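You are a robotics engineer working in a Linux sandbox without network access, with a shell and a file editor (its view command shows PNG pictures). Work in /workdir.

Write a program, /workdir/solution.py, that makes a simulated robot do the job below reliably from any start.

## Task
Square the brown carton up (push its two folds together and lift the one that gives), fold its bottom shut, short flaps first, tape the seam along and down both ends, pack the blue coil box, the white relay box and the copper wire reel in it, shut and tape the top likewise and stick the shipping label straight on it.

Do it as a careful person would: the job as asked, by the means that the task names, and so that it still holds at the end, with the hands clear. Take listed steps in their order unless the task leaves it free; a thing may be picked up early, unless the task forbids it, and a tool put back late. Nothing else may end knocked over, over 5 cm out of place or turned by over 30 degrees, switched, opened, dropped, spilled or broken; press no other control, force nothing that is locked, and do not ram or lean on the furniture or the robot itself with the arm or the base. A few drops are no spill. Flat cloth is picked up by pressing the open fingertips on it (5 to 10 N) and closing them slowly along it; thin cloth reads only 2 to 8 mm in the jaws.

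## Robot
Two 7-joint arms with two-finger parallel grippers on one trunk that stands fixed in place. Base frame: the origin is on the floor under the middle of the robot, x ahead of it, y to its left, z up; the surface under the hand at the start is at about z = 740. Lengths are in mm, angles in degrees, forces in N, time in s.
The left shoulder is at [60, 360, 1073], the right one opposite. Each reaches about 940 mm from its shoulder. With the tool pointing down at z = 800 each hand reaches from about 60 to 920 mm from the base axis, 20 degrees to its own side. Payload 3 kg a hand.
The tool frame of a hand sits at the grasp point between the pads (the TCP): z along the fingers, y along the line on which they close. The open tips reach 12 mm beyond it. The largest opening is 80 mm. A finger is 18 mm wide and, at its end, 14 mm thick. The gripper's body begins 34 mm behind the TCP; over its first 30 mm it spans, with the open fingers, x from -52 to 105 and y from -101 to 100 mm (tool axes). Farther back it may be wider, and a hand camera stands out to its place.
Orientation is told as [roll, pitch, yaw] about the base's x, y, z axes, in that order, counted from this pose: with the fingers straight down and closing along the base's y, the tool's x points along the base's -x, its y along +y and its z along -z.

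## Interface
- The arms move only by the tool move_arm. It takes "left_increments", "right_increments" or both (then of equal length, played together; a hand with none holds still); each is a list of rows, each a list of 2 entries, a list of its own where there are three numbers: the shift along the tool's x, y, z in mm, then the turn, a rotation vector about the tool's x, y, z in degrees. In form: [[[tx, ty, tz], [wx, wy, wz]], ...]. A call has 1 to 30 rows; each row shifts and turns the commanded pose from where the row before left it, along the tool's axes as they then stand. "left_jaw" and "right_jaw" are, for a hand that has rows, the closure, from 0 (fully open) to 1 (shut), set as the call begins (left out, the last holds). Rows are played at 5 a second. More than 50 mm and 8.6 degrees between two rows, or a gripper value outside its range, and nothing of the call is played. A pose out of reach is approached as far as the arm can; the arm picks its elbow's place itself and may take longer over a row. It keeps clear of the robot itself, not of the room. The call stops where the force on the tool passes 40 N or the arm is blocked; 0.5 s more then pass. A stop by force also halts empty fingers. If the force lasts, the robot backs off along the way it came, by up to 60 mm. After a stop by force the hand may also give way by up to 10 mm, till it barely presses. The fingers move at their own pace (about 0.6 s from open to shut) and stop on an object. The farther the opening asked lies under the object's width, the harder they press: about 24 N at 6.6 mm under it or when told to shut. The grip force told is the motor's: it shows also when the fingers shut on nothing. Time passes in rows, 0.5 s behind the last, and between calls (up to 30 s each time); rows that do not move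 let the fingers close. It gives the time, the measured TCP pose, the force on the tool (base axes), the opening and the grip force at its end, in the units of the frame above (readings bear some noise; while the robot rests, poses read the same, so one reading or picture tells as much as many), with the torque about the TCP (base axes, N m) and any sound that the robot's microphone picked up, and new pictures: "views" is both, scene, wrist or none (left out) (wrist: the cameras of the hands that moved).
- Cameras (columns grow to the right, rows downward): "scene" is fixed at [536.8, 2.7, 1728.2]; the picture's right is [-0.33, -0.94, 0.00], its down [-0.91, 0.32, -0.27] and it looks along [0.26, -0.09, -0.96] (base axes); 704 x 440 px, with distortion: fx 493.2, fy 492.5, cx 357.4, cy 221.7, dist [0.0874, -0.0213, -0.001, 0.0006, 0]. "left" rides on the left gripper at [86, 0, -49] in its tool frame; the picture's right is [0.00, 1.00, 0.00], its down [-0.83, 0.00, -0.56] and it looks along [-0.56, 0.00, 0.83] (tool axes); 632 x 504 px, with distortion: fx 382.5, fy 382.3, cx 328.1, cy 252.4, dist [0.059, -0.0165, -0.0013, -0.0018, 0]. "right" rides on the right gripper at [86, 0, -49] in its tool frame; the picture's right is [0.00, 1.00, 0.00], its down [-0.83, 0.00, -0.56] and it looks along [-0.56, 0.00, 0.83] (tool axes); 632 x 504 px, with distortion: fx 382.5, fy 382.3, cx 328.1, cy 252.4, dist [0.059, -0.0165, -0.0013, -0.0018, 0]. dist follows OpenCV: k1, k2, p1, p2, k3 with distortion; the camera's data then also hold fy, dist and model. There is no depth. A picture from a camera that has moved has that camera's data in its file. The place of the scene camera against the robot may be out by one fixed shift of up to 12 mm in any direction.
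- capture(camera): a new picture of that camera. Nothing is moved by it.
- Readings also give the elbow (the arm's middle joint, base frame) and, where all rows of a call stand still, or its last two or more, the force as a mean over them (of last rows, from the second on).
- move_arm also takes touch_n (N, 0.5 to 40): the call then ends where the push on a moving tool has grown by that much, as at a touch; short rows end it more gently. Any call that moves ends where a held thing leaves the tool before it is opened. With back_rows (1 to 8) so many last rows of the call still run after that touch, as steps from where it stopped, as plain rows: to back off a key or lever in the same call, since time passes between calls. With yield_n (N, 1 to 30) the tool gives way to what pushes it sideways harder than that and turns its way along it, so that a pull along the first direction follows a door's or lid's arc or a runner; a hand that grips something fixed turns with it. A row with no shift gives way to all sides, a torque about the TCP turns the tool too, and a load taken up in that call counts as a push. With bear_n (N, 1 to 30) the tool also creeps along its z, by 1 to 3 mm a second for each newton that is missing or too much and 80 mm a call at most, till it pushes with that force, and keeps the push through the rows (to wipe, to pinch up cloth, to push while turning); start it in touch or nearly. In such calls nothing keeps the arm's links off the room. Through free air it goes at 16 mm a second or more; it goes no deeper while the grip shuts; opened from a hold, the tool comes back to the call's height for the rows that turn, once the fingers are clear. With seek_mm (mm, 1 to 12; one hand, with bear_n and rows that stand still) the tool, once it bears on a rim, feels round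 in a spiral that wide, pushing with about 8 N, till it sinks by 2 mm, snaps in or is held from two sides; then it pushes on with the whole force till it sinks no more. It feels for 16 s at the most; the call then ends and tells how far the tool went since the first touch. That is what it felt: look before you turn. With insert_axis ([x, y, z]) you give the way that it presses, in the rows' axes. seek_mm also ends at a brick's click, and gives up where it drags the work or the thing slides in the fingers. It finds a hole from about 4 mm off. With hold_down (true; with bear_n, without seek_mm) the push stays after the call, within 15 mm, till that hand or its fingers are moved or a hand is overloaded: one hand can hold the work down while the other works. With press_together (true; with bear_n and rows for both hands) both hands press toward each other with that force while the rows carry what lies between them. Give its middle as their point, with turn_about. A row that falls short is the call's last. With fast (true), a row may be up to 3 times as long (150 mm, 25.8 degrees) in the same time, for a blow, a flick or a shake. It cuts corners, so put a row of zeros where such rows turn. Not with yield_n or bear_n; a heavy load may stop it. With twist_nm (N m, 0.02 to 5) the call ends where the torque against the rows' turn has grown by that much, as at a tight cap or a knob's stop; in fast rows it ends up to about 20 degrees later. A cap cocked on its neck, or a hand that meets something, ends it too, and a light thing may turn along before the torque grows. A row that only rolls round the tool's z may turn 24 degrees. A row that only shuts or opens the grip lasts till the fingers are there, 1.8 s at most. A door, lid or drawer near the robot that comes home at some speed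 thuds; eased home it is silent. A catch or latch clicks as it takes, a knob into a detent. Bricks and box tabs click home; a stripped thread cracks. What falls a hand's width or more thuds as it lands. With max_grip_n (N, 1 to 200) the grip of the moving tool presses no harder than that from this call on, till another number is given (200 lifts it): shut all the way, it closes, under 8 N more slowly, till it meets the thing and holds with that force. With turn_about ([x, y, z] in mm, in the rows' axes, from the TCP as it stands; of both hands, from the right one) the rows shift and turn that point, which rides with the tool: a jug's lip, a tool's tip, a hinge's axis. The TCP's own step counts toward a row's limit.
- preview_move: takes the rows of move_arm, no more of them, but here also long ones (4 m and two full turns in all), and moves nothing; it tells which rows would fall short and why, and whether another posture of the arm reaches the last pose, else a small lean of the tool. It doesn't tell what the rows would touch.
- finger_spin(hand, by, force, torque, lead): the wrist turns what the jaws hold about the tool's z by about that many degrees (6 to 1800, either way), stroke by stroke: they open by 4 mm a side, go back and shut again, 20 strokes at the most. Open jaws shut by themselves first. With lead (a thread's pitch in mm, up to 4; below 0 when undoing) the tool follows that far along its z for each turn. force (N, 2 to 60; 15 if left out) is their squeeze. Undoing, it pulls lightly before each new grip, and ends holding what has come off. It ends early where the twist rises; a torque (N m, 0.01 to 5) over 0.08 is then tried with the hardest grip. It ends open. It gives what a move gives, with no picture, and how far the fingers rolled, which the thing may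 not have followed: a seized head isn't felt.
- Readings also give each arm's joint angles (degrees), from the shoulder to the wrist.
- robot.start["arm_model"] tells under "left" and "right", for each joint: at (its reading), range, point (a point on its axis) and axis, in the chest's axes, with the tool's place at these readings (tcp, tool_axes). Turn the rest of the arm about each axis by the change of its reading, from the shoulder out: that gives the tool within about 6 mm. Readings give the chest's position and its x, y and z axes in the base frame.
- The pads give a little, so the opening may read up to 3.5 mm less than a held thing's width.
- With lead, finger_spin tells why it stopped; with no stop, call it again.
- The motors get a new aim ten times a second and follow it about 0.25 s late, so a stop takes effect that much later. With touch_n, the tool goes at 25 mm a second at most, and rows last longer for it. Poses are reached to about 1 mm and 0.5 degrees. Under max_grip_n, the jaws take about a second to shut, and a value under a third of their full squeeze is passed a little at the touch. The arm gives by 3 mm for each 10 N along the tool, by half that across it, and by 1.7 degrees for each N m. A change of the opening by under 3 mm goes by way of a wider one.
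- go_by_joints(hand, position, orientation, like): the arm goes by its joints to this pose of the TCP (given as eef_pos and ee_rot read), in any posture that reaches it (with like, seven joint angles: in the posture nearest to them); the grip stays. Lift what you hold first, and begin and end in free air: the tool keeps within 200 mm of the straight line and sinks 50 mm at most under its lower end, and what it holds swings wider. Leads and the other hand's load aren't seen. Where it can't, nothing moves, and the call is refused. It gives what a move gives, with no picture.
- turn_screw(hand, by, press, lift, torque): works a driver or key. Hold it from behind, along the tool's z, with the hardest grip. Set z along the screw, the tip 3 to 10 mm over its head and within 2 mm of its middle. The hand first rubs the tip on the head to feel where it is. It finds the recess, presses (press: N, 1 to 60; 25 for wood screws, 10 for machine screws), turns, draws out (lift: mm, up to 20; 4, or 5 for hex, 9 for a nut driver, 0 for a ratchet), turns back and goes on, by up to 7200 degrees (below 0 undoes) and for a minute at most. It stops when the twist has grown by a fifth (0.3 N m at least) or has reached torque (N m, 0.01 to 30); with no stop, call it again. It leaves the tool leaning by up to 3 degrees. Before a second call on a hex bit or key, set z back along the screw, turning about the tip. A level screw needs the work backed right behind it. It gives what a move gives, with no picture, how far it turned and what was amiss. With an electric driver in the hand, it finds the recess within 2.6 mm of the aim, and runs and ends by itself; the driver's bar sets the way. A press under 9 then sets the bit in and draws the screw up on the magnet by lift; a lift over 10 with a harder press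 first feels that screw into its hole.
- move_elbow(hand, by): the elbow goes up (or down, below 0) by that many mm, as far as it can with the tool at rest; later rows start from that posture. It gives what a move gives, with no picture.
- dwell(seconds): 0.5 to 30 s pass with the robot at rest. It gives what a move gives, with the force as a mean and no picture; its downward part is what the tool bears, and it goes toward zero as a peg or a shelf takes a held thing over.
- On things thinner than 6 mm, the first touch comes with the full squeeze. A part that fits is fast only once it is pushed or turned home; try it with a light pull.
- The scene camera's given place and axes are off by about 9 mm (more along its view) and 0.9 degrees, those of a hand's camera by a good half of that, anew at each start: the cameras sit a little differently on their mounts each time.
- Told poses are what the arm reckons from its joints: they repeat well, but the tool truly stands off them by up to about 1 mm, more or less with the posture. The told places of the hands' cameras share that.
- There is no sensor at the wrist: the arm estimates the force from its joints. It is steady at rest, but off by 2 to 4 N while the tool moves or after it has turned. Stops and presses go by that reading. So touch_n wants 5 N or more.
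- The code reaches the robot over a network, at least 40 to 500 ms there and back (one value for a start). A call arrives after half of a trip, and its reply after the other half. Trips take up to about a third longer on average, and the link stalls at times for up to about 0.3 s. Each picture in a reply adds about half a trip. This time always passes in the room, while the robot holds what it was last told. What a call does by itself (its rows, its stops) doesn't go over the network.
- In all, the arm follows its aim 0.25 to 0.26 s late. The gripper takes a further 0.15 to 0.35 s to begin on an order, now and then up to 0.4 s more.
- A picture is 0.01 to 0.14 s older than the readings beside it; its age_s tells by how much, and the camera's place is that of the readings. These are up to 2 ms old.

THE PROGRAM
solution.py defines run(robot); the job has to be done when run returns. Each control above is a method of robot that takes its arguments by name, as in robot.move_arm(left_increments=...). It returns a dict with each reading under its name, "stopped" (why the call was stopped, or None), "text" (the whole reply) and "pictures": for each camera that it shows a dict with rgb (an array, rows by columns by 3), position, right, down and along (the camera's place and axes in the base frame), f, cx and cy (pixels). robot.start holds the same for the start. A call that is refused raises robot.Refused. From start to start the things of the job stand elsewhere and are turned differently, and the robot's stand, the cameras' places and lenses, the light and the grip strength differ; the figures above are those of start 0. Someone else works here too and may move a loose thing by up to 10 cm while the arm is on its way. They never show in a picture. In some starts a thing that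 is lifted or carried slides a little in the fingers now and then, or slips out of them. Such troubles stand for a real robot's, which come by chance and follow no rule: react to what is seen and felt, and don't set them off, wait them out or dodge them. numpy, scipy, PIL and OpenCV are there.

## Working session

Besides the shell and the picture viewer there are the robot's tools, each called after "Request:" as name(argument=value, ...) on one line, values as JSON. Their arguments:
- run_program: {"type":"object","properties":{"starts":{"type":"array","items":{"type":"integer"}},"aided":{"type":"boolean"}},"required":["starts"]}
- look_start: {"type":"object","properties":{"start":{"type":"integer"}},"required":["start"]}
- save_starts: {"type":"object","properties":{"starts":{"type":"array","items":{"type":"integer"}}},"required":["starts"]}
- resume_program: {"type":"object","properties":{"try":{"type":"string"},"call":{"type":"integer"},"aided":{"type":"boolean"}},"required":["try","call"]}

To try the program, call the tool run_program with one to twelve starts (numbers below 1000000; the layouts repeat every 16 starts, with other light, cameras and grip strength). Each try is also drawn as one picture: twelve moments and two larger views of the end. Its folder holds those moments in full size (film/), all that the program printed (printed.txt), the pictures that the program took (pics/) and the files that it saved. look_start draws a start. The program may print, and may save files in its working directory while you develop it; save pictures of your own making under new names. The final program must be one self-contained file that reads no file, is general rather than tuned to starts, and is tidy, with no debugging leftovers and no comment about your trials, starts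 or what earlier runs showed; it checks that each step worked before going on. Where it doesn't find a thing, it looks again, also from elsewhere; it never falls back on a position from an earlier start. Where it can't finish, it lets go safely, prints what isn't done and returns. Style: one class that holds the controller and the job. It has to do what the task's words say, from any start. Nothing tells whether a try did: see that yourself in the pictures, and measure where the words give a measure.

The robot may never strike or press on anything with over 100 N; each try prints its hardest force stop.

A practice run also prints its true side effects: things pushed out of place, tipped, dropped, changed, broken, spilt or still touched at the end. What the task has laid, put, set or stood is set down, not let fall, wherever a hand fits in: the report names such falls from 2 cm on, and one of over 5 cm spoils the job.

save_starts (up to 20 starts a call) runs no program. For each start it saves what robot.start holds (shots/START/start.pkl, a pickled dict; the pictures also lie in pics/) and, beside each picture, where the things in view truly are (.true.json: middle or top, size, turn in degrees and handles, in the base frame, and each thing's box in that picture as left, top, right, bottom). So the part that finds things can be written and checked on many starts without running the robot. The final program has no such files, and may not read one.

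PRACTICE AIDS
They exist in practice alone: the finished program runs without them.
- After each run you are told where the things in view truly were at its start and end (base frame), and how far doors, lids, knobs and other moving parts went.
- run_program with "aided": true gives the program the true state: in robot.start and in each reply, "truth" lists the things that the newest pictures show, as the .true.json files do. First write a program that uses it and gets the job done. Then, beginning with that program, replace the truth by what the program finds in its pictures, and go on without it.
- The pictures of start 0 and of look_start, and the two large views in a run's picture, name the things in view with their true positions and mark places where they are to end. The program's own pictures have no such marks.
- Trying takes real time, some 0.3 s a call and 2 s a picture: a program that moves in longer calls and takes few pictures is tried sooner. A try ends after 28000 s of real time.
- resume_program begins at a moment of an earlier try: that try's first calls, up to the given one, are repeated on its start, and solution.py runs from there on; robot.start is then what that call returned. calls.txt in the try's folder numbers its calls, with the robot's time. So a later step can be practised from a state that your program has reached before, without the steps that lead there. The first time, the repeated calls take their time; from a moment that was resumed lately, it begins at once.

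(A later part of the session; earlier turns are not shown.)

```bash
cd /workdir && wc -l src/* && cat harness.py && cat build.sh && cat ed.py
```

```text
  407 src/1_head.py
  139 src/2_motion.py
  425 src/3_vision.py
  205 src/4_plan.py
  605 src/5_job.py
    4 src/9_tail.py
 1785 total


# ======== development harness ========
import sys as _sys, os as _os, pickle as _pk, time as _tm, builtins as _bi, traceback as _tb
np.set_printoptions(precision=1,suppress=True,linewidth=250)
_log=open('log.txt','w')
def print(*a): _bi.print(*a,file=_log,flush=True)
_TN={GUN:'red tape gun'}
class Dev(CartonPacker):
    truth={}; n=0; fresh=[]
    def call(s,control,**k):
        t=_tm.process_time(); r=super().call(control,**k); s.n+=1
        for x in r.get('truth') or []: s.truth[x['name']]=x
        s.fresh=r.get('truth') or s.fresh
        if r.get('pictures'):
            _os.makedirs('rec',exist_ok=True)
            _pk.dump(dict(readings={a:b for a,b in s.readings.items() if a not in('pictures',)},truth=s.fresh,state=s.dump(),
                pictures={c:{**p,'rgb':cv2.imencode('.png',np.uint8(p['rgb'])[:,:,::-1])[1]} for c,p in r['pictures'].items()}),open('rec/%03d.pkl'%s.n,'wb'))
        return r
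    def dump(s): return {a:b for a,b in vars(s).items() if a not in('robot','pictures','readings') and not callable(b)}
    def where(s): return '>'.join(f.name for f in _tb.extract_stack()[:-2] if f.filename.endswith('solution.py') and f.name not in('run','attempt','<lambda>','<module>','move','travel','spot_carton','find_carton','refine','search','carton_now'))
    def move(s,left=None,right=None,**k):
        try: return super().move(left,right,**k)
        finally:
            o=''
            for h,p in(('left',left),('right',right)):
                if p is None: continue
                g=p if isinstance(p,tuple) else p[-1]; P,R=s.pose(h); q=np.array(s.readings[h+'_joint angles'])
                lim=np.minimum(q-[-164,-99,-164,6,-164,-33,-209],[164,99,164,174,164,179,119]-q)
                o+=' %s%s e%.1f F%s w%.1f'%(h[0],P.round().astype(int),np.linalg.norm(P-g[0]),s.force(h).round().astype(int),s.opening(h))+(' LIM%d=%d'%(lim.argmin()+1,q[lim.argmin()]) if lim.min()<8 else '')
                if h=='right' and 'right' in s.held: o+=' T%.2f el%d'%(vec(*s.readings['right_wrist_torque'])@R[:,2],s.readings['right_elbow'][2])
            print('%3d %5.1f %s%s %s %s%s'%(s.n,s.readings['time_s'],s.where(),o,s.heard[:60],'PIC' if k.get('views') else '',' STOP '+s.readings['stopped'][:100] if s.readings['stopped'] else ''))
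            if k.get('views') and s.held: s.inhand()
    def grip(s,h,o):
        if o==0 and s.where().split('>')[-1]=='pick':
            n=_sys._getframe(1).f_locals['name']; s.call('capture',camera=h); print('      !atgrip'); s.spot(n,[s.pictures[h]],s.places[n],40)
        return super().grip(h,o)
    def inhand(s):
        for h,t in s.held.items():
            for x in s.fresh:
                if x['name']==_TN.get(t.name,t.name): P,R=s.pose(h); print('      !inhand',t.name,R.T@(vec(*x['centre'])-P),R.T@(vec(*x['handles'][0])-P) if x.get('handles') else '')
    def true_place(s,n):
        t=next((x for x in s.fresh if x['name']==_TN.get(n,n)),None)
        if not t: return None
        if n==GUN: return vec(*(vec(*t['handles'][0])+57*axes(t['yaw'])[0])[:2],t['yaw']) if 'handles' in t else None
        return vec(*t['centre'][:2],t['yaw']+90*(n==LABEL))
    def spot(s,n,pics,near=None,span=125):
        r=super().spot(n,pics,near,span)
        if 'calibrate' not in s.where():
            t=s.true_place(n); e=None
            if r and t is not None: e=r.place-t; e[2]=wrap(e[2],0,THINGS[n].period)
            print('      spot',n,[p.camera for p in pics],r and '%s sc%.2f sh%.2f'%(r.place,r.score,r.share),'err',e, '' if r else t)
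        return r
    def spot_carton(s,pics,guess,span=125,swing=15):
        r=super().spot_carton(pics,guess,span,swing)
        if 'calibrate' not in s.where():
            T={x['name'][13:]:x for x in s.fresh if x['name'].startswith('brown carton')}; e=''
            if '' in T:
                c=vec(*T['']['centre'])
                if s.stance=='lying': e=r.place[:3]-vec(*c[:2],T['']['yaw']+90)
                else:
                    f=carton_plates(r.place,s.stance)[[1,3]].mean(1); d=f-c; d=d[np.linalg.norm(d,axis=1).argmin()]
                    e=vec(*d,wrap(r.place[2]-T['']['yaw'],0,90))
            print('      carton',s.stance,''.join(p.camera[0] for p in pics),r.place.round().astype(int),'sc%.2f sh%.2f'%(r.score,r.share),'err',e,' '.join(''.join(w[0] for w in n.split())+'=%d'%t['now'] for n,t in sorted(T.items()) if 'now' in t and ('wall' not in n or n=='left wall')))
        return r
    def calibrate(s,pics):
        super().calibrate(pics); print('      mounts',s.mounts)
    def tape_cover(s,*a):
        r=super().tape_cover(*a); print('      !tape %.2f'%r); return r
    def refine(s,m,f,*a):
        r=super().refine(m,f,*a)
        if len(a[0])!=8 and s.where().split('>')[-1] in('gun_seat','labelled'): print('      !fit',r[0],'%.2f'%r[1])
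        return r
    def search(s,*a):
        r=super().search(*a)
        if s.where().split('>')[-1] in('pack','labelled') and a[1]=='any': print('      !search %.2f'%r[0],r[1])
        return r
    def choose_site(s):
        r=super().choose_site(); p,sp=s.opening_room(r); print('      site',r,'room %.0f spare %.0f'%(clearance(p,s.obstacles(*GOODS)),sp),'table',s.table,'clutter',len(s.clutter)); return r
    def attempt(s,title,step):
        titles=[t for t,_ in s.steps()]; k=titles.index(title) if title in titles else -1
        if 0<=k<FIRST: return True
        if k>LAST: return False
        print('== %d %s call %d t %.1f cpu %.0f'%(k,title,s.n,s.readings['time_s'],_tm.process_time()))
        _pk.dump(s.dump(),open('cp%d.pkl'%k,'wb'))
        if not(ONCE and k>=3): return super().attempt(title,step)
        for i in range(ONCE):
            try: step(); return True
            except RuntimeError as e:
                print('FAILED',title,e)
                keep=s.pictures; s.pictures={}
                for c in('scene',*HANDS): s.call('capture',camera=c)
                s.pictures=keep
                if i==ONCE-1: raise SystemExit
                s.let_go()
def run(robot):
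    j=Dev(robot)
    if RESUME: vars(j).update(_pk.load(open('/workdir/runs/%s/cp%d.pkl'%(RESUME,FIRST),'rb')))
    try: j.run()
    except Exception: print(_tb.format_exc()); raise
#!/bin/bash
# build.sh final | [EXP=file] build.sh LAST [RUN FIRST]
cd /workdir; cat src/*.py > solution.py
if [ "$1" != final ]; then echo "LAST=${1:-99}; RESUME='$2'; FIRST=${3:-0}; ONCE=${ONCE:-0}" >> solution.py; cat harness.py >> solution.py; [ -n "$EXP" ] && cat $EXP >> solution.py; fi
python3 -m py_compile solution.py; [ -n "$2" ] && grep "^== $3 " runs/$2/log.txt; true
def sub(p,*pairs):
    import glob
    p=glob.glob('/workdir/src/%s*'%p)[0] if len(p)==1 else '/workdir/'+p
    s=open(p).read()
    for a,b in zip(pairs[::2],pairs[1::2]):
        try:
            if isinstance(a,tuple):
                i=s.index(a[0]); k=s.index(a[1],i) if a[1] else len(s); s=s[:i]+b+s[k:]
            else:
                s.index(a); s=s.replace(a,b)
        except ValueError: print('NOT FOUND',p,repr(a)[:150])
    open(p,'w').write(s)
```

```bash
cd /workdir && cat src/1_head.py src/2_motion.py
```

```text
"""Erect a carton, tape its bottom, pack three goods, tape its top and label it.

Lengths are in mm and angles in degrees, in the robot's base frame. A pose is a pair
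(position, rotation matrix); a place on the table is an array (x, y, yaw). Round the
standing carton, s runs along the seam away from the robot and w across it to the left.
"""

from functools import lru_cache
from itertools import product
from types import SimpleNamespace

import cv2
import numpy as np
from scipy.spatial import ConvexHull
from scipy.spatial.transform import Rotation

X, Y, Z = np.eye(3)
HANDS = {"left": 1, "right": -1}
TOOL_DOWN = np.diag([-1.0, 1.0, -1.0])
TABLE = 740.4
HOVER = 115.0  # how far back from a grasp the hand stops to look

# Places that suit the arms' reach: for working on the carton, and for turning it between the hands.
WORK = np.array([680.0, -120.0, -30.0])
TURNING = (660.0, (-200.0, -130.0))

# Carton: half the inner length and width, card thickness, flap length, half wall heights.
LONG, SHORT, CARD, FLAP, LONG_WALL, SHORT_WALL = 110.0, 75.0, 3.5, 76.0, 50.5, 47.0
FAR, LEFT, NEAR, RIGHT = 4, 5, 6, 7  # a carton's state: x, y, yaw, corner angle, these flaps
MIDDLE = {"bottom up": 866.5, "upright": 792.5, "on end": 853.9}

BLUE, WHITE, REEL = "blue coil box", "white relay box", "copper wire reel"
GUN, LABEL = "tape gun", "shipping label"


# ---------------------------------------------------------------- geometry

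def vec(*values):
    return np.array(values, float)


def unit(v):
    return v / np.linalg.norm(v)


def sin(angle):
    return np.sin(np.radians(angle))


def cos(angle):
    return np.cos(np.radians(angle))


def wrap(angle, middle=0.0, period=360.0):
    """The angle equal to this one, modulo the period, that is nearest to the middle."""
    return (angle - middle + period / 2) % period - period / 2 + middle


def azimuth(v):
    return np.degrees(np.arctan2(v[1], v[0]))


def axes(yaw):
    """The level directions ahead and to the left at this yaw."""
    return vec(cos(yaw), sin(yaw), 0), vec(-sin(yaw), cos(yaw), 0)


def turn(axis, angle):
    return Rotation.from_rotvec(axis * np.radians(angle)).as_matrix()


def frame(z, x):
    """The tool rotation with the fingers along z and the camera on the side of x."""
    z = unit(z)
    x = unit(x - z * (x @ z))
    return np.column_stack([x, np.cross(z, x), z])


def leaning(side, lean):
    """Fingers down, camera on this side, the hand leaning that way by so many degrees."""
    return frame(-Z * cos(lean) - side * sin(lean), side)


def at_tip(point, rotation, x=0.0, y=0.0):
    """The pose that puts this spot of the fingers' end on the point."""
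    return point - rotation @ vec(x, y, 12), rotation


def shifted(pose, shift):
    return pose[0] + shift, pose[1]


def looking(eye, target):
    """The pose of a hand whose camera stands at the eye and looks at the target."""
    along = unit(target - eye)
    side = -unit(vec(along[0], along[1], 0))
    rotation = leaning(side, np.degrees(np.arccos(-along[2])) - 34)
    return eye - rotation @ vec(86, 0, -49), rotation


def on_table(place, height=0.0):
    return vec(place[0], place[1], TABLE + height)


def placed(points, place):
    return points @ np.array([*axes(place[2]), Z]) + on_table(place)


def block(x, y, z, spacing=np.inf):
    """Corners of a block with these ranges, or a lattice of points through it."""
    ranges = [np.linspace(r[0], r[-1], len(r) + int((r[-1] - r[0]) / spacing)) for r in (x, y, z)]
    return np.array(list(product(*ranges)))


def level_grid(middle, half, cell):
    rows, columns = np.mgrid[-half[0]:half[0] + 1, -half[1]:half[1] + 1]
    return middle + cell * np.dstack([rows, columns, 0 * rows])


def plate(length, width, *heights):
    return block((-length / 2, length / 2), (-width / 2, width / 2), heights)


def disc(radius, *heights, x=0.0, y=0.0):
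    return np.array([(x + radius * cos(a), y + radius * sin(a), height)
                     for height in heights for a in range(0, 360, 15)])


def prism(points):
    """An obstacle: the upright prism round these points, up to the highest of them."""
    return ConvexHull(points[:, :2]).equations, points[:, 2].max()


def distances(points, obstacles):
    least = np.full(points.shape[:-1], np.inf)
    for sides, top in obstacles:
        beside = (points[..., :2] @ sides[:, :2].T + sides[:, 2]).max(axis=-1)
        least = np.minimum(least, np.maximum(beside, points[..., 2] - top))
    return least


def clearance(points, obstacles):
    return distances(points, obstacles).min()


@lru_cache(maxsize=64)
def hand_parts(opening, spacing=np.inf):
    """Blocks of the gripper in its tool frame: four of the fingers, body, plug, camera, wrist."""
    gap = opening / 2
    finger = [block((-9, 9), (gap, gap + 14), (-9, 12), spacing),
              block((-11, 11), (gap, gap + 24), (-34, -9), spacing)]
    return [*finger, *(part * vec(1, -1, 1) for part in finger),
            block((-31, 31), (-101, 101), (-100, -34), spacing),
            block((-52, -31), (-11, 11), (-100, -45), spacing),
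            block((70, 105), (-22, 22), (-70, -34), spacing),
            block((-45, 45), (-45, 45), (-240, -100), 2 * spacing)]


def hand_points(poses, opening):
    points = np.vstack(hand_parts(opening, 18))
    return np.vstack([position + points @ rotation.T for position, rotation in poses])


def hand_room(hand, poses, opening, obstacles):
    """How far a hand keeps from the obstacles at these poses; negative if it can't get there."""
    if not all(spare_reach(hand, pose) > 10 and -202 < wrist_roll(hand, pose) < 111 for pose in poses):
        return -1.0
    points = hand_points(poses, opening)
    points = points[points[:, 2] < max(top for _, top in obstacles) + 25]
    return min(clearance(points, obstacles), points[:, 2].min() - TABLE + 5)


def shoulder(hand):
    return vec(60, 360 * HANDS[hand], 1073)


def spare_reach(hand, pose):
    """How much farther the wrist could stretch at this pose."""
    fingers = pose[1][:, 2]
    arm = pose[0] - 210 * fingers - shoulder(hand)
    along = arm @ fingers
    return 719 - np.hypot(along, np.linalg.norm(arm - along * fingers) - 88)


def within_reach(hand, pose, spare=10):
    """This pose in free air, drawn in toward the shoulder as far as need be."""
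    while spare_reach(hand, pose) < spare:
        pose = shifted(pose, 4 * unit((shoulder(hand) - pose[0]) * vec(1, 1, 0)))
    return pose


def wrist_roll(hand, pose):
    """About the angle of the last joint, which turns from -209 to 119; the arms mirror each other."""
    return wrap(HANDS[hand] * (azimuth(pose[1][:, 1]) - 90 - azimuth(pose[0] - shoulder(hand))), -45)


def tracks_along(paths, step, degrees, rest):
    """Each hand's poses row by row along its path, all passing their waypoints together."""
    length = max(map(len, paths.values()))
    paths = {hand: path + path[-1:] * (length - len(path)) for hand, path in paths.items()}
    tracks = {hand: path[:1] for hand, path in paths.items()}
    for leg in range(1, length):
        legs = {hand: vec(*increments(path[leg - 1:leg + 1])[0]) for hand, path in paths.items()}
        count = int(np.ceil(max(max(np.linalg.norm(shift) / step, np.linalg.norm(spin) / degrees)
                                for shift, spin in legs.values()) - 1e-6))
        for (hand, (shift, spin)), row in product(legs.items(), range(1, count + 1)):
            position, rotation = paths[hand][leg - 1]
            share = row / count
            pose = position + rotation @ shift * share, rotation @ turn(spin, share)
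            tracks[hand].append(within_reach(hand, pose, 4) if row < count else pose)
    return {hand: track + track[-1:] * max(rest, len(track) == 1) for hand, track in tracks.items()}


def increments(poses):
    """The shift and the turn from each pose to the next, in the tool's axes."""
    return [[(a[1].T @ (b[0] - a[0])).tolist(), Rotation.from_matrix(a[1].T @ b[1]).as_rotvec(True).tolist()]
            for a, b in zip(poses, poses[1:])]


def solve(residuals, start, prior, spread, noise):
    """Robust Gauss-Newton steps on residuals in pixels, with a Gaussian prior."""
    x = start.copy()
    for _ in range(3):
        r = residuals(x)
        slope = np.column_stack([(residuals(x + step) - r) / 0.01 for step in 0.01 * np.eye(len(x))])
        weighted = slope.T / (1 + (r / noise) ** 2) / 4
        x -= np.linalg.solve(weighted @ slope + np.diag(spread ** -2.0),
                             weighted @ r + (x - prior) / spread ** 2)
    return x


def ramp(value, low, high):
    return np.clip((value - low) / (high - low), 0, 1)


# ---------------------------------------------------------------- poses at the carton

def at_left_fold(site, lean, out, up):
    """The left fingers as a stop at the left fold of the lying carton."""
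    w = axes(site[2])[1]
    return at_tip(on_table(site, up) + w * (LONG + out), leaning(w, lean), x=-9)


def at_right_fold(site, angle, press, up=0.0):
    """The right fingers pushing at the right fold, as it rises about the lower wall's edge."""
    w = axes(site[2])[1]
    out = LONG + 2 * SHORT * cos(angle) + CARD * sin(angle) - press
    return at_tip(on_table(site, 2 * SHORT * sin(angle) - 5 + up) - w * out,
                  leaning(w, np.interp(angle, [0, 30], [5, 0])), x=9)


def astride_fold(site, angle, press, aside=0.0):
    """The right jaws, 50 mm open, astride the risen fold and pressing it toward its hinge."""
    u, w = axes(site[2])
    lean = np.interp(angle, [90, 150], [15, 0])
    drop = 50 * sin(lean)
    if angle < 90 - lean:
        aside += drop * sin(lean) / cos(lean) - CARD * sin(angle)
    else:
        aside += ((drop - CARD) * cos(angle) - CARD) / sin(angle)
    fold = on_table(site, 6.6 - drop) - w * LONG + (Z * sin(angle) - w * cos(angle)) * (2 * SHORT - press)
    return at_tip(fold + w * aside, frame(w * sin(lean) - Z * cos(lean), -u), y=-25)


def turning_place(site):
    """Where the carton is turned between the hands: as near as may be to where it was opened."""
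    return vec(TURNING[0], np.clip(site[1], *TURNING[1]), 0)


def squeezing(point, yaw, half, pitch):
    """Both hands' fingertips on two opposite walls, this far to either side of the point."""
    s, w = axes(yaw)
    down = s * sin(pitch) - Z * cos(pitch)
    return [at_tip(point + side * w * half, frame(down * cos(42) - side * w * sin(42), side * w), x=-9)
            for side in HANDS.values()]


def tumbling(tumble, start, end, progress, lift, press):
    """Both hands' poses part of the way through a turn of the carton between them."""
    place, angle = start + (end - start) * progress, tumble.angle * progress
    s, w = axes(place[2])
    middle = on_table(place, tumble.heights[0] * cos(angle) + tumble.heights[1] * abs(sin(angle)) + lift)
    point = middle + turn(w, angle) @ (s * tumble.grip[0] + Z * tumble.grip[1])
    return squeezing(point, place[2], tumble.half - press, tumble.pitch - angle)


# Turns of the carton between both hands: the angle, the heights of its middle before and after,
# half its width, the grip's place (ahead, up) from its middle, and the hands' pitch at first.
STAND_UP = SimpleNamespace(angle=90, heights=(78.5, 126.1), half=113.5, grip=(-15, 36.5), pitch=50)
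SWIVEL = SimpleNamespace(angle=0, heights=(126.1, 0), half=78.5, grip=(-20, 15), pitch=25)
ONTO_END = SimpleNamespace(angle=-90, heights=(126.1, 113.5), half=78.5, grip=(0, 16), pitch=-40)
ONTO_BOTTOM = SimpleNamespace(angle=-90, heights=(113.5, 52.1), half=78.5, grip=(16, 50), pitch=-52)


def outside_flap(hinge, out, angle, radius, lean, gap=0.0):
    """Fingers on the outer face of a flap; while it hangs outward, their side rides its edge."""
    along, face = Z * cos(angle) - out * sin(angle), out * cos(angle) + Z * sin(angle)
    rotation = leaning(out, lean)
    if angle < -lean:
        edge = hinge + along * FLAP + face * CARD
        return at_tip(edge + rotation[:, 2] * (FLAP - radius) + out * (gap + 2), rotation, x=-9)
    return at_tip(hinge + along * radius + face * (CARD + gap), rotation,
                  x=9 if face @ rotation[:, 0] < 0 else -9)


def inside_flap(hinge, out, angle, radius, lean, gap=0.0):
    """Fingertips on the inner face of a flap."""
    along, face = Z * cos(angle) - out * sin(angle), out * cos(angle) + Z * sin(angle)
    return at_tip(hinge + along * radius - face * gap, leaning(out, lean), x=9)


def rolling(top, yaw, along, height, slope, pitch, press):
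    """The right hand's pose that presses the gun's roller on a point of the seam's line.

    The surface there faces `slope` degrees from up toward +s; the gun points `pitch` degrees
    down. `press` is about the force, by which the arm and the gun in the jaws give way.
    """
    s, w = axes(yaw)
    normal = s * sin(slope) + Z * cos(slope)
    ahead, back = s * cos(pitch) - Z * sin(pitch), s * sin(pitch) + Z * cos(pitch)
    roller = top + s * along + Z * height + 12 * normal - press * (0.4 * normal + back * (back @ normal))
    return roller - 178 * ahead + 36 * back, frame(w, -ahead)


# ---------------------------------------------------------------- models

def carton_plates(state, stance):
    """The corners of the carton's four walls and eight flaps, for a state and a stance.

    Lying, its place is that of the wall on the table; else that of its middle.
    """
    across = SHORT * vec(cos(state[3]), sin(state[3]), 0)
    corners = np.array([LONG * X - across, LONG * X + across, across - LONG * X, -LONG * X - across])
    along = np.roll(corners, -1, axis=0) - corners
    along /= np.linalg.norm(along, axis=1, keepdims=True)
    out = np.cross(along, Z)
    ends = np.stack([corners, np.roll(corners, -1, axis=0)], axis=1)
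    rim = np.outer([SHORT_WALL, LONG_WALL] * 2, Z)

    def slabs(ends, span, thickness):
        steps = np.stack([0 * span, span, thickness, span + thickness], axis=1)
        return (ends[:, :, None] + steps[:, None]).reshape(4, 8, 3)

    plates = [slabs(ends - rim[:, None], 2 * rim, CARD * out)]
    lower = np.full(4, 0.0 if stance in ("lying", "bottom up") else 90.0)
    for up, angles in ((1, state[4:8, None]), (-1, lower[:, None])):
        face = out * cos(angles) + up * Z * sin(angles)
        hinge = (ends + (up * rim + CARD / 2 * (out - face))[:, None]
                 + 3 * np.stack([along, -along], axis=1))
        plates.append(slabs(hinge, FLAP * (up * Z * cos(angles) - out * sin(angles)), CARD * face))
    plates = np.concatenate(plates)
    if stance == "lying":
        return placed((plates + across) @ np.array([-Y, Z, -X]) + CARD * Z, state)
    if stance == "on end":
        plates = plates @ np.array([-Z, Y, X])
    return placed(plates + (MIDDLE[stance] - TABLE) * Z, state)


# How each thing looks: `zones` are areas of one tone each, painted in order inside a margin
# of the tone `round`; the outline of `parts` is an edge in `feature`; `solids` are obstacles.
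# For the goods, `pack` is the hand's lean, the grip's shift from the middle and its depth,
# then the fingers' place (s, w, height) in the carton and their lean along the seam.
THINGS = {
    BLUE: SimpleNamespace(
        size=(95, 52, 36), period=180, round="not blue", feature="not blue",
        zones=[("blue", plate(95, 52, 36)), ("light", plate(80, 38, 36))],
        parts=[plate(80, 38, 36)], solids=[plate(95, 52, 0, 36)],
        pack=(20, 30, 12, (60, 50, 45.6), 27)),
    WHITE: SimpleNamespace(
        size=(70, 45, 34), period=180, round="table", feature="bright",
        zones=[("white", plate(70, 45, 34)), ("print", plate(48, 26, 34))],
        parts=[plate(70, 45, 34)], solids=[plate(70, 45, 0, 34)],
        pack=(20, 15, 12, (-6, 50, 34.6), 0)),
    REEL: SimpleNamespace(
        size=(50, 50, 40), period=1, round="not dark", feature="dark",
        zones=[("dark", disc(25, 40))],
        parts=[disc(25, 40)], solids=[disc(25, 0, 40)],
        pack=(-33, 0, 16, (-6, -35, 31.6), 0)),
    GUN: SimpleNamespace(  # its place is that of the grip on its handle
        period=360, round="not red", feature="red",
        zones=[("card", disc(52, 52, x=74, y=26.5)), ("red", disc(35, 53, x=74, y=26.5)),
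               ("red", block((-110, 8), (-10, 10), (43,)))],
        parts=[disc(35.5, 53, x=74, y=26.5), block((-116, 14), (-10, 10), (15, 42))],
        solids=[disc(54, 0, 58, x=74, y=26.5), block((-116, 30), (-11, 40), (0, 44)),
                block((110, 192), (-50, 10), (0, 58))]),
    LABEL: SimpleNamespace(  # its yaw points from its free end into the feeder
        period=360, round="any", feature="bright",
        zones=[("dark", block((-14, 92), (-58, 58), (74.6,))), ("light", plate(100, 64, 74.6))],
        parts=[plate(100, 64, 74.6)],
        solids=[block((-26, 96), (-61, 61), (0, 75)), plate(100, 64, 0, 75)]),
}
GOODS = (BLUE, WHITE, REEL)

# The gun's handle and its roll of tape, in the frame of the hand that holds it.
HELD_GUN = block((-14, 90), (-10.5, 10.5), (-13.4, -5)), disc(53, -24, 24, x=-74, y=26.5)

# Edge features: weights on (warmth, redness, brightness), their range, the least step.
FEATURES = {
    "card": ((1, 0, 0), 0.05, 0.45, 0.15),
    "not card": ((-1, 0, 0), -0.45, -0.05, 0.15),
    "not blue": ((1, 0, 0), -0.8, -0.05, 0.2),
    "red": ((0, 1, 0), 0.4, 0.9, 0.15),
    "bright": ((0, 0, 1), -1.0, 1.5, 0.06),
    "dark": ((-1, 0, -1), -0.5, 1.4, 0.2),
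}


class CartonPacker:
    """The controller of both arms, the vision and the job.

    A step that goes wrong raises RuntimeError; it is then tried again from what is seen.
    """

    def __init__(self, robot):
        self.robot = robot
        self.readings = robot.start
        self.aim = {hand: self.pose(hand) for hand in HANDS}
        self.heard = ""
        self.pictures = {}
        self.grey = {}
        self.mounts = {camera: np.zeros(6) for camera in ("scene", *HANDS)}
        self.places = {}
        self.clutter = []
        self.table = None
        self.carton = None
        self.stance = "lying"
        self.site = None
        self.held = {}
        self.gun_home = None

    # ------------------------------------------------------------ motion

    def pose(self, hand):
        angles = Rotation.from_euler("xyz", self.readings[hand + "_ee_rot"], degrees=True)
        return vec(*self.readings[hand + "_eef_pos"]), angles.as_matrix() @ TOOL_DOWN

    def force(self, hand):
        return vec(*self.readings.get(hand + "_mean force", self.readings[hand + "_wrist_force"]))

    def opening(self, hand):
        return self.readings[hand + "_gripper_width"]

    def call(self, control, **arguments):
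        """Work one control; keep its readings, sounds and pictures."""
        try:
            reply = getattr(self.robot, control)(**arguments)
        except self.robot.Refused as refusal:
            raise RuntimeError(f"{control} was refused: {refusal}") from refusal
        if control != "capture":
            self.readings = reply
            self.pictures = {}
        self.heard += str(reply.get("heard") or "")
        for camera, shot in (reply.get("pictures") or {}).items():
            self.pictures[camera] = self.develop(camera, shot)
        return reply

    def move(self, left=None, right=None, step=40, degrees=8, rest=0, jaws=None, views=None,
             touch=None):
        """Lead the hands through poses in step with each other; True if a touch ended it.

        Slow work in contact that a brief knock has stopped is taken up once more, more slowly.
        """
        tracks = tracks_along({hand: [self.aim[hand], *([path] if isinstance(path, tuple) else path)]
                               for hand, path in zip(HANDS, (left, right)) if path is not None},
                              step, degrees, rest)
        options = {hand + "_jaw": 1 - opening / 80 for hand, opening in (jaws or {}).items()}
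        if touch:
            options["touch_n"] = touch
        self.heard = ""
        total = max(map(len, tracks.values())) - 1
        for first in range(0, total, 30):
            if views and first + 30 >= total:
                options["views"] = views
            for hand, track in tracks.items():
                options[hand + "_increments"] = increments(track[first:first + 31])
            reply = self.call("move_arm", **options)
            trouble = reply["stopped"] or next((key for key in reply if "out of reach" in key), None)
            if not trouble:
                continue
            self.aim.update({hand: self.pose(hand) for hand in tracks})
            if touch and "as was asked" in trouble:
                return True
            if "left the tool" in trouble:
                self.held = {hand: held for hand, held in self.held.items() if self.opening(hand) > 10}
            if "passed its limit" not in trouble or not 2.5 < step <= 15:
                raise RuntimeError(trouble)
            gaps = sum(np.linalg.norm([pose[0] - self.aim[hand][0] for pose in track], axis=1)
                       for hand, track in tracks.items())
            row = first + gaps[first:first + 30].argmin()
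            return self.move(**{hand: track[row:] for hand, track in tracks.items()},
                             step=2.5, degrees=degrees, rest=rest, views=views, touch=touch)
        self.aim.update({hand: track[-1] for hand, track in tracks.items()})
        return False

    def travel(self, left=None, right=None, **options):
        """Move through free air, turning each wrist the way it can, and take up any drift."""
        paths = {}
        for hand, path in (("left", left), ("right", right)):
            if path is None:
                continue
            paths[hand] = [path] if isinstance(path, tuple) else list(path)
            paths[hand][:-1] = [within_reach(hand, pose) for pose in paths[hand][:-1]]
            start, end = self.aim[hand], paths[hand][0]
            rolls = wrist_roll(hand, start), wrist_roll(hand, end)
            if abs(rolls[1] - rolls[0]) > 120:
                middle = (start[0] + end[0]) / 2
                heading = azimuth(middle - shoulder(hand)) + HANDS[hand] * np.mean(rolls)
                paths[hand].insert(0, (middle, leaning(-axes(heading)[0], 0)))
        self.move(**paths, rest=1, **options)
        for hand in paths:
            if hand not in self.held and np.linalg.norm(self.pose(hand)[0] - self.aim[hand][0]) > 2.5:
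                self.aim[hand] = self.pose(hand)

    def grip(self, hand, opening):
        """Set the jaws, wait for them, and return the opening that they reach."""
        self.move(**{hand: self.aim[hand]}, rest=4, jaws={hand: opening})
        return self.opening(hand)

    def rise(self, *hands, height=960):
        """Lift the hands straight up, and inward only as far as their reach asks."""
        self.move(**{hand: within_reach(hand, shifted(self.aim[hand], max(0, height - self.aim[hand][0][2]) * Z))
                     for hand in hands})

    def park(self, *hands):
        """Take the hands out of the scene camera's view of the table."""
        self.travel(**{hand: (vec(370, 540 * HANDS[hand], 1030), TOOL_DOWN) for hand in hands},
                    views="scene")

    def lookout(self, hand):
        """The pose from which a hand's camera sees the whole carton from its own side."""
        return looking(vec(575, -120 + 290 * HANDS[hand], 1130), on_table(WORK, 100))

    def unwind(self, *hands):
        """Bring the arms, in free air, to a plain posture with the elbow up."""
        for hand in hands:
            position, rotation = self.aim[hand]
            angles = Rotation.from_matrix(rotation @ TOOL_DOWN).as_euler("xyz", degrees=True)
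            like = [-HANDS[hand] * azimuth(position - shoulder(hand)), 10, 0, 110, 0, 60,
                    wrist_roll(hand, self.aim[hand])]
            try:
                self.call("go_by_joints", hand=hand, position=position.tolist(),
                          orientation=angles.tolist(), like=[float(angle) for angle in like])
            except RuntimeError as trouble:
                print(f"The {hand} arm keeps its posture: {trouble}")
            self.aim[hand] = self.pose(hand)
```

```bash
cd /workdir && cat src/5_job.py | head -330
```

```text
    # ------------------------------------------------------------ handling loose things

    def look_again(self, name, hand, tolerance=15):
        """Update a thing's place from the hand's newest picture; it must still be about there."""
        before = self.places[name]
        sight = self.spot(name, [self.pictures[hand]], before, 40)
        if sight is None:
            self.rise(hand, height=1000)
            self.find(name)
            raise RuntimeError(f"the {name} isn't where it was")
        self.places[name] = sight.place
        if (np.linalg.norm(sight.place[:2] - before[:2]) > tolerance
                or abs(wrap(sight.place[2] - before[2], 0, THINGS[name].period)) > 10):
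            raise RuntimeError(f"the {name} has moved")

    def pick(self, name, hand, pose_at, opening, width):
        """Go to a thing, looking at it on the way, and grip it; `pose_at(place)` is the grasp."""
        pose = pose_at(self.places[name])
        hover = shifted(pose, -HOVER * pose[1][:, 2])
        self.travel(**{hand: [shifted(hover, 70 * Z), hover]}, jaws={hand: opening}, views="wrist")
        self.look_again(name, hand)
        pose = pose_at(self.places[name])
        self.move(**{hand: shifted(pose, -45 * pose[1][:, 2])}, step=25, views="wrist" if name in GOODS else None)
        if name in GOODS:
            self.look_again(name, hand, 6)
            pose = pose_at(self.places[name])
        if self.move(**{hand: pose}, step=10, touch=12):
            raise RuntimeError(f"the fingers met something above the {name}")
        if abs(self.grip(hand, 0) - width + 1) > 5:
            self.grip(hand, opening)
            raise RuntimeError(f"the {name} isn't well in the jaws")
        self.held[hand] = SimpleNamespace(name=name, pose=pose, opening=opening, width=width)

    def set_down(self, hand, pose, lift):
        """Carry what the hand holds to a pose, lower it till it stands, and let go."""
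        held = self.held[hand]
        above = shifted(pose, lift * Z)
        self.rise(hand, height=above[0][2])
        self.travel(**{hand: [above, shifted(pose, 25 * Z)]}, step=30, degrees=7)
        self.move(**{hand: pose}, step=6, touch=8)
        self.grip(hand, held.opening)
        del self.held[hand]
        self.move(**{hand: shifted(self.aim[hand], -HOVER * pose[1][:, 2])}, views="wrist")

    def shift_good(self, name, spot, grasp, setting):
        """Move a good to another place on the table."""
        hand, thing = grasp.hand, THINGS[name]
        other = "left" if hand == "right" else "right"
        if abs(self.aim[other][0][1]) < 500:
            self.park(other)
        self.pick(name, hand, lambda place: self.grasp_pose(name, place, grasp), grasp.opening, thing.size[1])
        start, end = self.aim[hand], self.grasp_pose(name, spot, setting)
        way = np.vstack([disc(120, 0) * k + start[0] + (end[0] - start[0]) * share
                         for k in (0.3, 0.65, 1) for share in np.linspace(0, 1, 12)])
        obstacles = self.obstacles(name) + [self.carton_solid()]
        lift = next((lift for lift in (45, 60, 100) if clearance(way + (lift - 30) * Z, obstacles) > 8), 200)
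        self.set_down(hand, end, lift)
        self.places[name] = spot
        self.look_again(name, hand)
        self.rise(hand)

    def drag(self, hand, start, end, opening, press):
        """Press the fingertips on a thing, by so many mm, and slide it along the table."""
        self.travel(**{hand: [shifted(start, 130 * Z - 30 * start[1][:, 2]), shifted(start, 25 * Z)]},
                    jaws={hand: opening})
        self.move(**{hand: shifted(start, -press * Z)}, step=8, rest=1)
        self.move(**{hand: shifted(end, -press * Z)}, step=12, degrees=3, rest=1)
        self.move(**{hand: [shifted(end, 30 * Z), shifted(end, 130 * Z - 30 * end[1][:, 2])]})

    def nudge_good(self, name, spot, way):
        """Slide a good that can't be gripped where it stands."""
        hand = way[0]
        self.park("left" if hand == "right" else "right")
        pose = self.nudging(name, self.places[name], *way)
        self.travel(**{hand: shifted(pose, 60 * Z - HOVER * pose[1][:, 2])}, jaws={hand: 80}, views="wrist")
        self.look_again(name, hand)
        self.drag(hand, *(self.nudging(name, place, *way) for place in (self.places[name], spot)), 4, 4)
        self.places[name] = spot
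        self.rise(hand)
        self.find(name)

    def arrange(self, goods, keep_free):
        """Move goods about until these are out of the way and stand fit for packing."""
        for _ in range(4):
            for action, name, spot, *way in self.plan_moves(goods, keep_free):
                action(name, spot, *way)
                if np.linalg.norm(self.places[name][:2] - spot[:2]) > 8:
                    break
            else:
                return
        raise RuntimeError("the goods are still in the way")

    def let_go(self):
        """Put back what the hands still hold, but for the sticky label, and take them up and away."""
        for hand in HANDS:
            held = self.held.get(hand)
            try:
                if held and self.opening(hand) < held.width / 2:
                    del self.held[hand]
                elif held and held.name == GUN:
                    self.put_gun_back()
                elif held and held.name in GOODS:
                    self.set_down(hand, held.pose, 180)
                if hand not in self.held and self.opening(hand) < 10:
                    self.grip(hand, 40)
                self.rise(hand, height=max(1000, self.aim[hand][0][2] + 20))
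            except RuntimeError as trouble:
                print(f"Taking the {hand} hand away: {trouble}")

    # ------------------------------------------------------------ erecting the carton

    def make_room(self):
        """Choose where to open the carton, and move the goods that are in the way."""
        self.site = self.choose_site()
        keep_free = np.vstack([self.opening_room(self.site)[0], self.working_room()])
        self.arrange(GOODS, keep_free[keep_free[:, 2] < TABLE + 65])

    def drag_carton(self, start, end, height):
        """Slide the carton along the table under the right hand's open fingertips."""
        self.drag("right", *(at_tip(on_table(place, height), leaning(-axes(place[2])[0], 0))
                             for place in (start, end)), 80, 7)

    def square_up(self):
        """Open the flat carton and fold it beyond square, so that it springs back to square."""
        for _ in range(8):
            state = self.view_carton()
            off_site = abs(state[:3] - self.site) / (12, 12, 4)
            if state[3] > 70:
                return
            if state[3] > 15:
                self.overfold(state[:3], state[3])
            elif off_site.max() > 1:
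                middles = [place - vec(*axes(place[2])[1][:2], 0) * SHORT for place in (state[:3], self.site)]
                self.drag_carton(*middles, 11.6)
                self.carton[:3] = self.site
            else:
                self.pop_open(state[:3])
        raise RuntimeError("the carton doesn't stay square")

    def squeeze(self, yaw):
        """The force with which the hands press toward each other across this direction."""
        return (self.force("left") - self.force("right")) @ axes(yaw)[1] / 2

    def pop_open(self, site):
        """Push the two folds together and lift the right one, which gives."""
        def left(press):
            return at_left_fold(site, 1, -press, 1.6)

        self.travel([at_left_fold(site, 0, 12, 120), at_left_fold(site, 0, 12, 25)],
                    [at_right_fold(site, 0, -12, 125), at_right_fold(site, 0, -12, 30)],
                    jaws={"left": 56, "right": 56})
        self.move(at_left_fold(site, 1, 8, 4), at_right_fold(site, 0, -8, 10), step=10)
        self.move([left(-4), left(11)], [at_right_fold(site, 0, press, 7.5) for press in (-4, 11)],
                  step=3, rest=2)
        self.move(right=at_right_fold(site, 0, 11, 31), step=6, rest=2)
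        self.move(left(4), [at_right_fold(site, 20, 6), at_right_fold(site, 27, 4), at_right_fold(site, 33, 4)],
                  step=6, rest=3)
        if self.squeeze(site[2]) > 16:
            self.move(left(2), [at_right_fold(site, 20, 0), at_right_fold(site, 0, 5, 10)], step=10)
            self.move(at_left_fold(site, 1, 12, 4), at_right_fold(site, 0, -12, 10), step=8)
            self.rise(*HANDS, height=900)
            return
        self.move(right=[at_right_fold(site, angle, 4) for angle in (39, 45)], step=10, rest=1)
        self.move(left=at_left_fold(site, 22, -2, 8.2), step=10)
        self.move(right=[at_right_fold(site, angle, 2) for angle in (50, 55, 60)], step=10, rest=4)
        self.move(right=[at_right_fold(site, 45, -1), at_right_fold(site, 30, -6),
                         at_right_fold(site, 22, -20)], step=12)
        self.move([at_left_fold(site, 22, 15, 14), at_left_fold(site, 10, 30, 180)],
                  [at_right_fold(site, 22, -22, 10), at_right_fold(site, 22, -22, 130)])
        self.carton[3] = 21

    def overfold(self, site, angle):
        """Lead the risen fold over to the other side, as far as the creases go, and back."""
        beside = astride_fold(site, angle, -10, -10)
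        self.travel([at_left_fold(site, 12, 20, 130), at_left_fold(site, 12, 14, 25)],
                    [shifted(beside, 80 * Z), shifted(beside, 25 * Z)], jaws={"left": 56, "right": 50})
        self.move(at_left_fold(site, 12, 10, 7), astride_fold(site, angle, -3, -8), step=12)
        self.move(at_left_fold(site, 12, 1.5, 5.2), astride_fold(site, angle, 2, 2), step=4)
        self.move(at_left_fold(site, 24, 2.5, 8.8),
                  [astride_fold(site, a, 3, 2) for a in np.linspace(angle, 70, 8)[1:]], step=10)
        upright = range(74, 99, 6)
        self.move([at_left_fold(site, 24, max(3, 27 - 74 * cos(a) / sin(a)), 8.8) for a in upright],
                  [astride_fold(site, a, 8, 1) for a in upright], step=6, rest=1)
        self.move(left=[at_left_fold(site, 24, 45, 20), at_left_fold(site, 24, 85, 150),
                        at_left_fold(site, 0, 220, 250)])
        self.move(right=[astride_fold(site, a, 7) for a in np.linspace(102, 133, 8)], step=10, rest=10)
        self.move(right=[astride_fold(site, a, 0) for a in range(125, 74, -10)], step=15, rest=1)
        self.move(right=shifted(self.aim["right"], 100 * Z - 30 * axes(site[2])[1]))
        self.carton[3] = 78

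    def tumble(self, tumble, start, end, stance, state):
        """Squeeze the carton between both hands, turn it, and see that it is as meant."""
        def both(*pairs):
            return {hand: list(poses) for hand, poses in zip(HANDS, zip(*pairs))}

        def at(progress, lift, press):
            return tumbling(tumble, start, end, progress, lift, press)

        self.travel(**both(at(0, 110, -40), at(0, 0, -18)), jaws={"left": 44, "right": 44})
        try:
            self.move(**both(at(0, 0, -6)), step=8)
            self.move(**both(at(0, 0, 5)), step=3, rest=2)
            if self.squeeze(start[2]) < 4:
                raise RuntimeError("the carton isn't between the hands")
            self.move(**both(*(at(k, 11, 5) for k in np.linspace(0, 1, 10))), step=15, degrees=5)
            self.move(**both(at(1, -1, 5)), step=4, rest=1)
        except RuntimeError as trouble:
            print(f"Turning the carton: {trouble}")
        apart = {hand: side * axes(end[2])[1] for hand, side in HANDS.items()}
        self.move(**{hand: shifted(self.aim[hand], 23 * apart[hand]) for hand in HANDS}, step=10)
        self.move(**{hand: shifted(self.aim[hand], 27 * apart[hand] + 130 * Z) for hand in HANDS})
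        before = self.stance, self.carton
        self.stance, self.carton = stance, state
        try:
            self.view_carton()
        except RuntimeError:
            self.stance, self.carton = before
            raise

    def stand_up(self):
        """Stand the squared carton on its top flaps."""
        state = self.carton_now()
        start = state[:3] - vec(*axes(state[2])[1][:2], 0) * 112 * cos(state[3]) / sin(state[3])
        end = turning_place(self.site)
        self.tumble(STAND_UP, start, end, "bottom up", vec(*end[:2], -90, 88, 0, 0, 0, 0))

    def turn_over(self):
        """Turn the carton end over end, in two quarter turns, onto its taped bottom."""
        state, turning = self.carton_now(), turning_place(self.site)
        if self.stance == "bottom up" and (abs(state[:3] - turning) > (15, 15, 5)).any():
            self.tumble(SWIVEL, state[:3], turning, "bottom up", vec(*turning, *state[3:]))
        if self.stance == "bottom up":
            end = turning - 15 * X
            self.tumble(ONTO_END, self.carton[:3], end, "on end", vec(*end, 90, 0, 0, 0, 0))
        end = turning + 20 * X
        self.tumble(ONTO_BOTTOM, self.carton[:3], end, "upright", vec(*end, 90, 0, 0, 0, 0))

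    # ------------------------------------------------------------ flaps

    def hinges(self):
        """The middle of each upper flap's hinge, with the direction outward from it."""
        s, w = axes(self.carton[2])
        middle = vec(*self.carton[:2], MIDDLE[self.stance])
        return {FAR: (middle + s * LONG + Z * SHORT_WALL, s), NEAR: (middle - s * LONG + Z * SHORT_WALL, -s),
                LEFT: (middle + w * SHORT + Z * LONG_WALL, w), RIGHT: (middle - w * SHORT + Z * LONG_WALL, -w)}

    def align(self):
        """Lead the standing carton by its right flap to the working place."""
        for _ in range(3):
            start = self.carton_now().copy()
            if (abs(start[:3] - WORK) < (18, 18, 6)).all():
                return
            angle = np.clip(start[RIGHT], -60, 30)

            def pose(progress, radius=58):
                place = start[:3] + (WORK - start[:3]) * progress
                s, w = axes(place[2])
                along = Z * cos(angle) + w * sin(angle)
                hinge = vec(*place[:2], MIDDLE[self.stance] + LONG_WALL + 1) - w * (SHORT + CARD / 2)
                return hinge + radius * along, frame(-along, -s)

            self.travel(right=[shifted(pose(0, 110), 40 * Z), pose(0, 110), pose(0)], jaws={"right": 56})
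            if self.grip("right", 0) < 0.5:
                raise RuntimeError("the flap isn't in the jaws")
            self.move(right=[pose(k) for k in np.linspace(0.2, 1, 5)], step=15, degrees=5)
            self.grip("right", 40)
            self.move(right=[pose(1, 110), shifted(pose(1, 110), 40 * Z)])
            self.carton[:3] = WORK
        raise RuntimeError("the carton doesn't stay at the working place")

    def splay(self, left_flap, right_flap):
        """Bend two opposite flaps outward till they stay out of the way."""
        leans = {LEFT: (5, 20), RIGHT: (5, 20), NEAR: (5, 20), FAR: (0, 8)}
        for _ in range(3):
            state = self.carton_now()
            if max(state[left_flap], state[right_flap]) < -45:
                return
            hinges = self.hinges()
            start = min(40, max(0, state[left_flap], state[right_flap]))

            def both(*steps):
                return {hand: [inside_flap(*hinges[flap], angle, radius,
                                           np.interp(angle, [-60, 0], leans[flap]), gap)
                               for angle, radius, gap in steps]
                        for hand, flap in zip(HANDS, (left_flap, right_flap))}

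            self.unwind(*HANDS)
            self.travel(**both((0, 135, 12 + start), (start, 58, 12)), jaws={"left": 56, "right": 56})
            self.move(**both(*((angle, 58, 0) for angle in np.linspace(start, -105, 12))), step=15, rest=2)
            retreat = both((-70, 65, 5), (-40, 75, 10), (-25, 140, 10), (-40, 150, 30))
            self.travel(**{hand: [within_reach(hand, pose) for pose in path] for hand, path in retreat.items()},
                        step=20)
            self.carton[[left_flap, right_flap]] = -60
        raise RuntimeError("the flaps don't stay spread")

    def open_out(self):
        self.align()
        self.splay(LEFT, RIGHT)
        if self.stance == "upright":
            self.splay(NEAR, FAR)

    def fold_short_flaps(self):
        """Fold both short flaps well in at once; they spring back only part of the way."""
        hinges, first = self.hinges(), np.minimum(self.carton[[NEAR, FAR]], 60)

        def both(angles, gap=0.0, up=0.0):
            near, far = angles
            lean = np.interp(far, [-60, 0, 80], [-8, 0, 18])
            radii = np.interp(angles, [20, 80], [58, 40])
            return (shifted(outside_flap(*hinges[NEAR], near, radii[0], 28, gap * 1.8), up * Z),
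                    shifted(outside_flap(*hinges[FAR], far, radii[1], lean, gap), up * Z))

        def paths(*pairs):
            return [list(poses) for poses in zip(*pairs)]

        self.travel(*paths(both(first, 12, 110), both(first, 12)), jaws={"left": 56, "right": 56})
        steps = np.linspace(first, (130, 130), int((130 - first.min()) / 10) + 1)
        self.move(*paths(*(both(angles, -2 * (angles.min() < 0)) for angles in steps)), step=12, rest=5)
        self.move(*paths(both((100, 100)), both((70, 70), 8), both((70, 70), 20, 70)), step=15)
        self.carton[[NEAR, FAR]] = 65
        self.travel(right=self.lookout("right"), views="both")
        if self.find_carton()[[NEAR, FAR]].min() < 35:
            raise RuntimeError("a short flap hasn't stayed folded")

    def fold_right_flap(self):
        """Fold the right long flap down and keep the right hand on it."""
        hinge, out = self.hinges()[RIGHT]
        first = min(self.carton[RIGHT], 80)

        def at(angle, gap=0.0):
```

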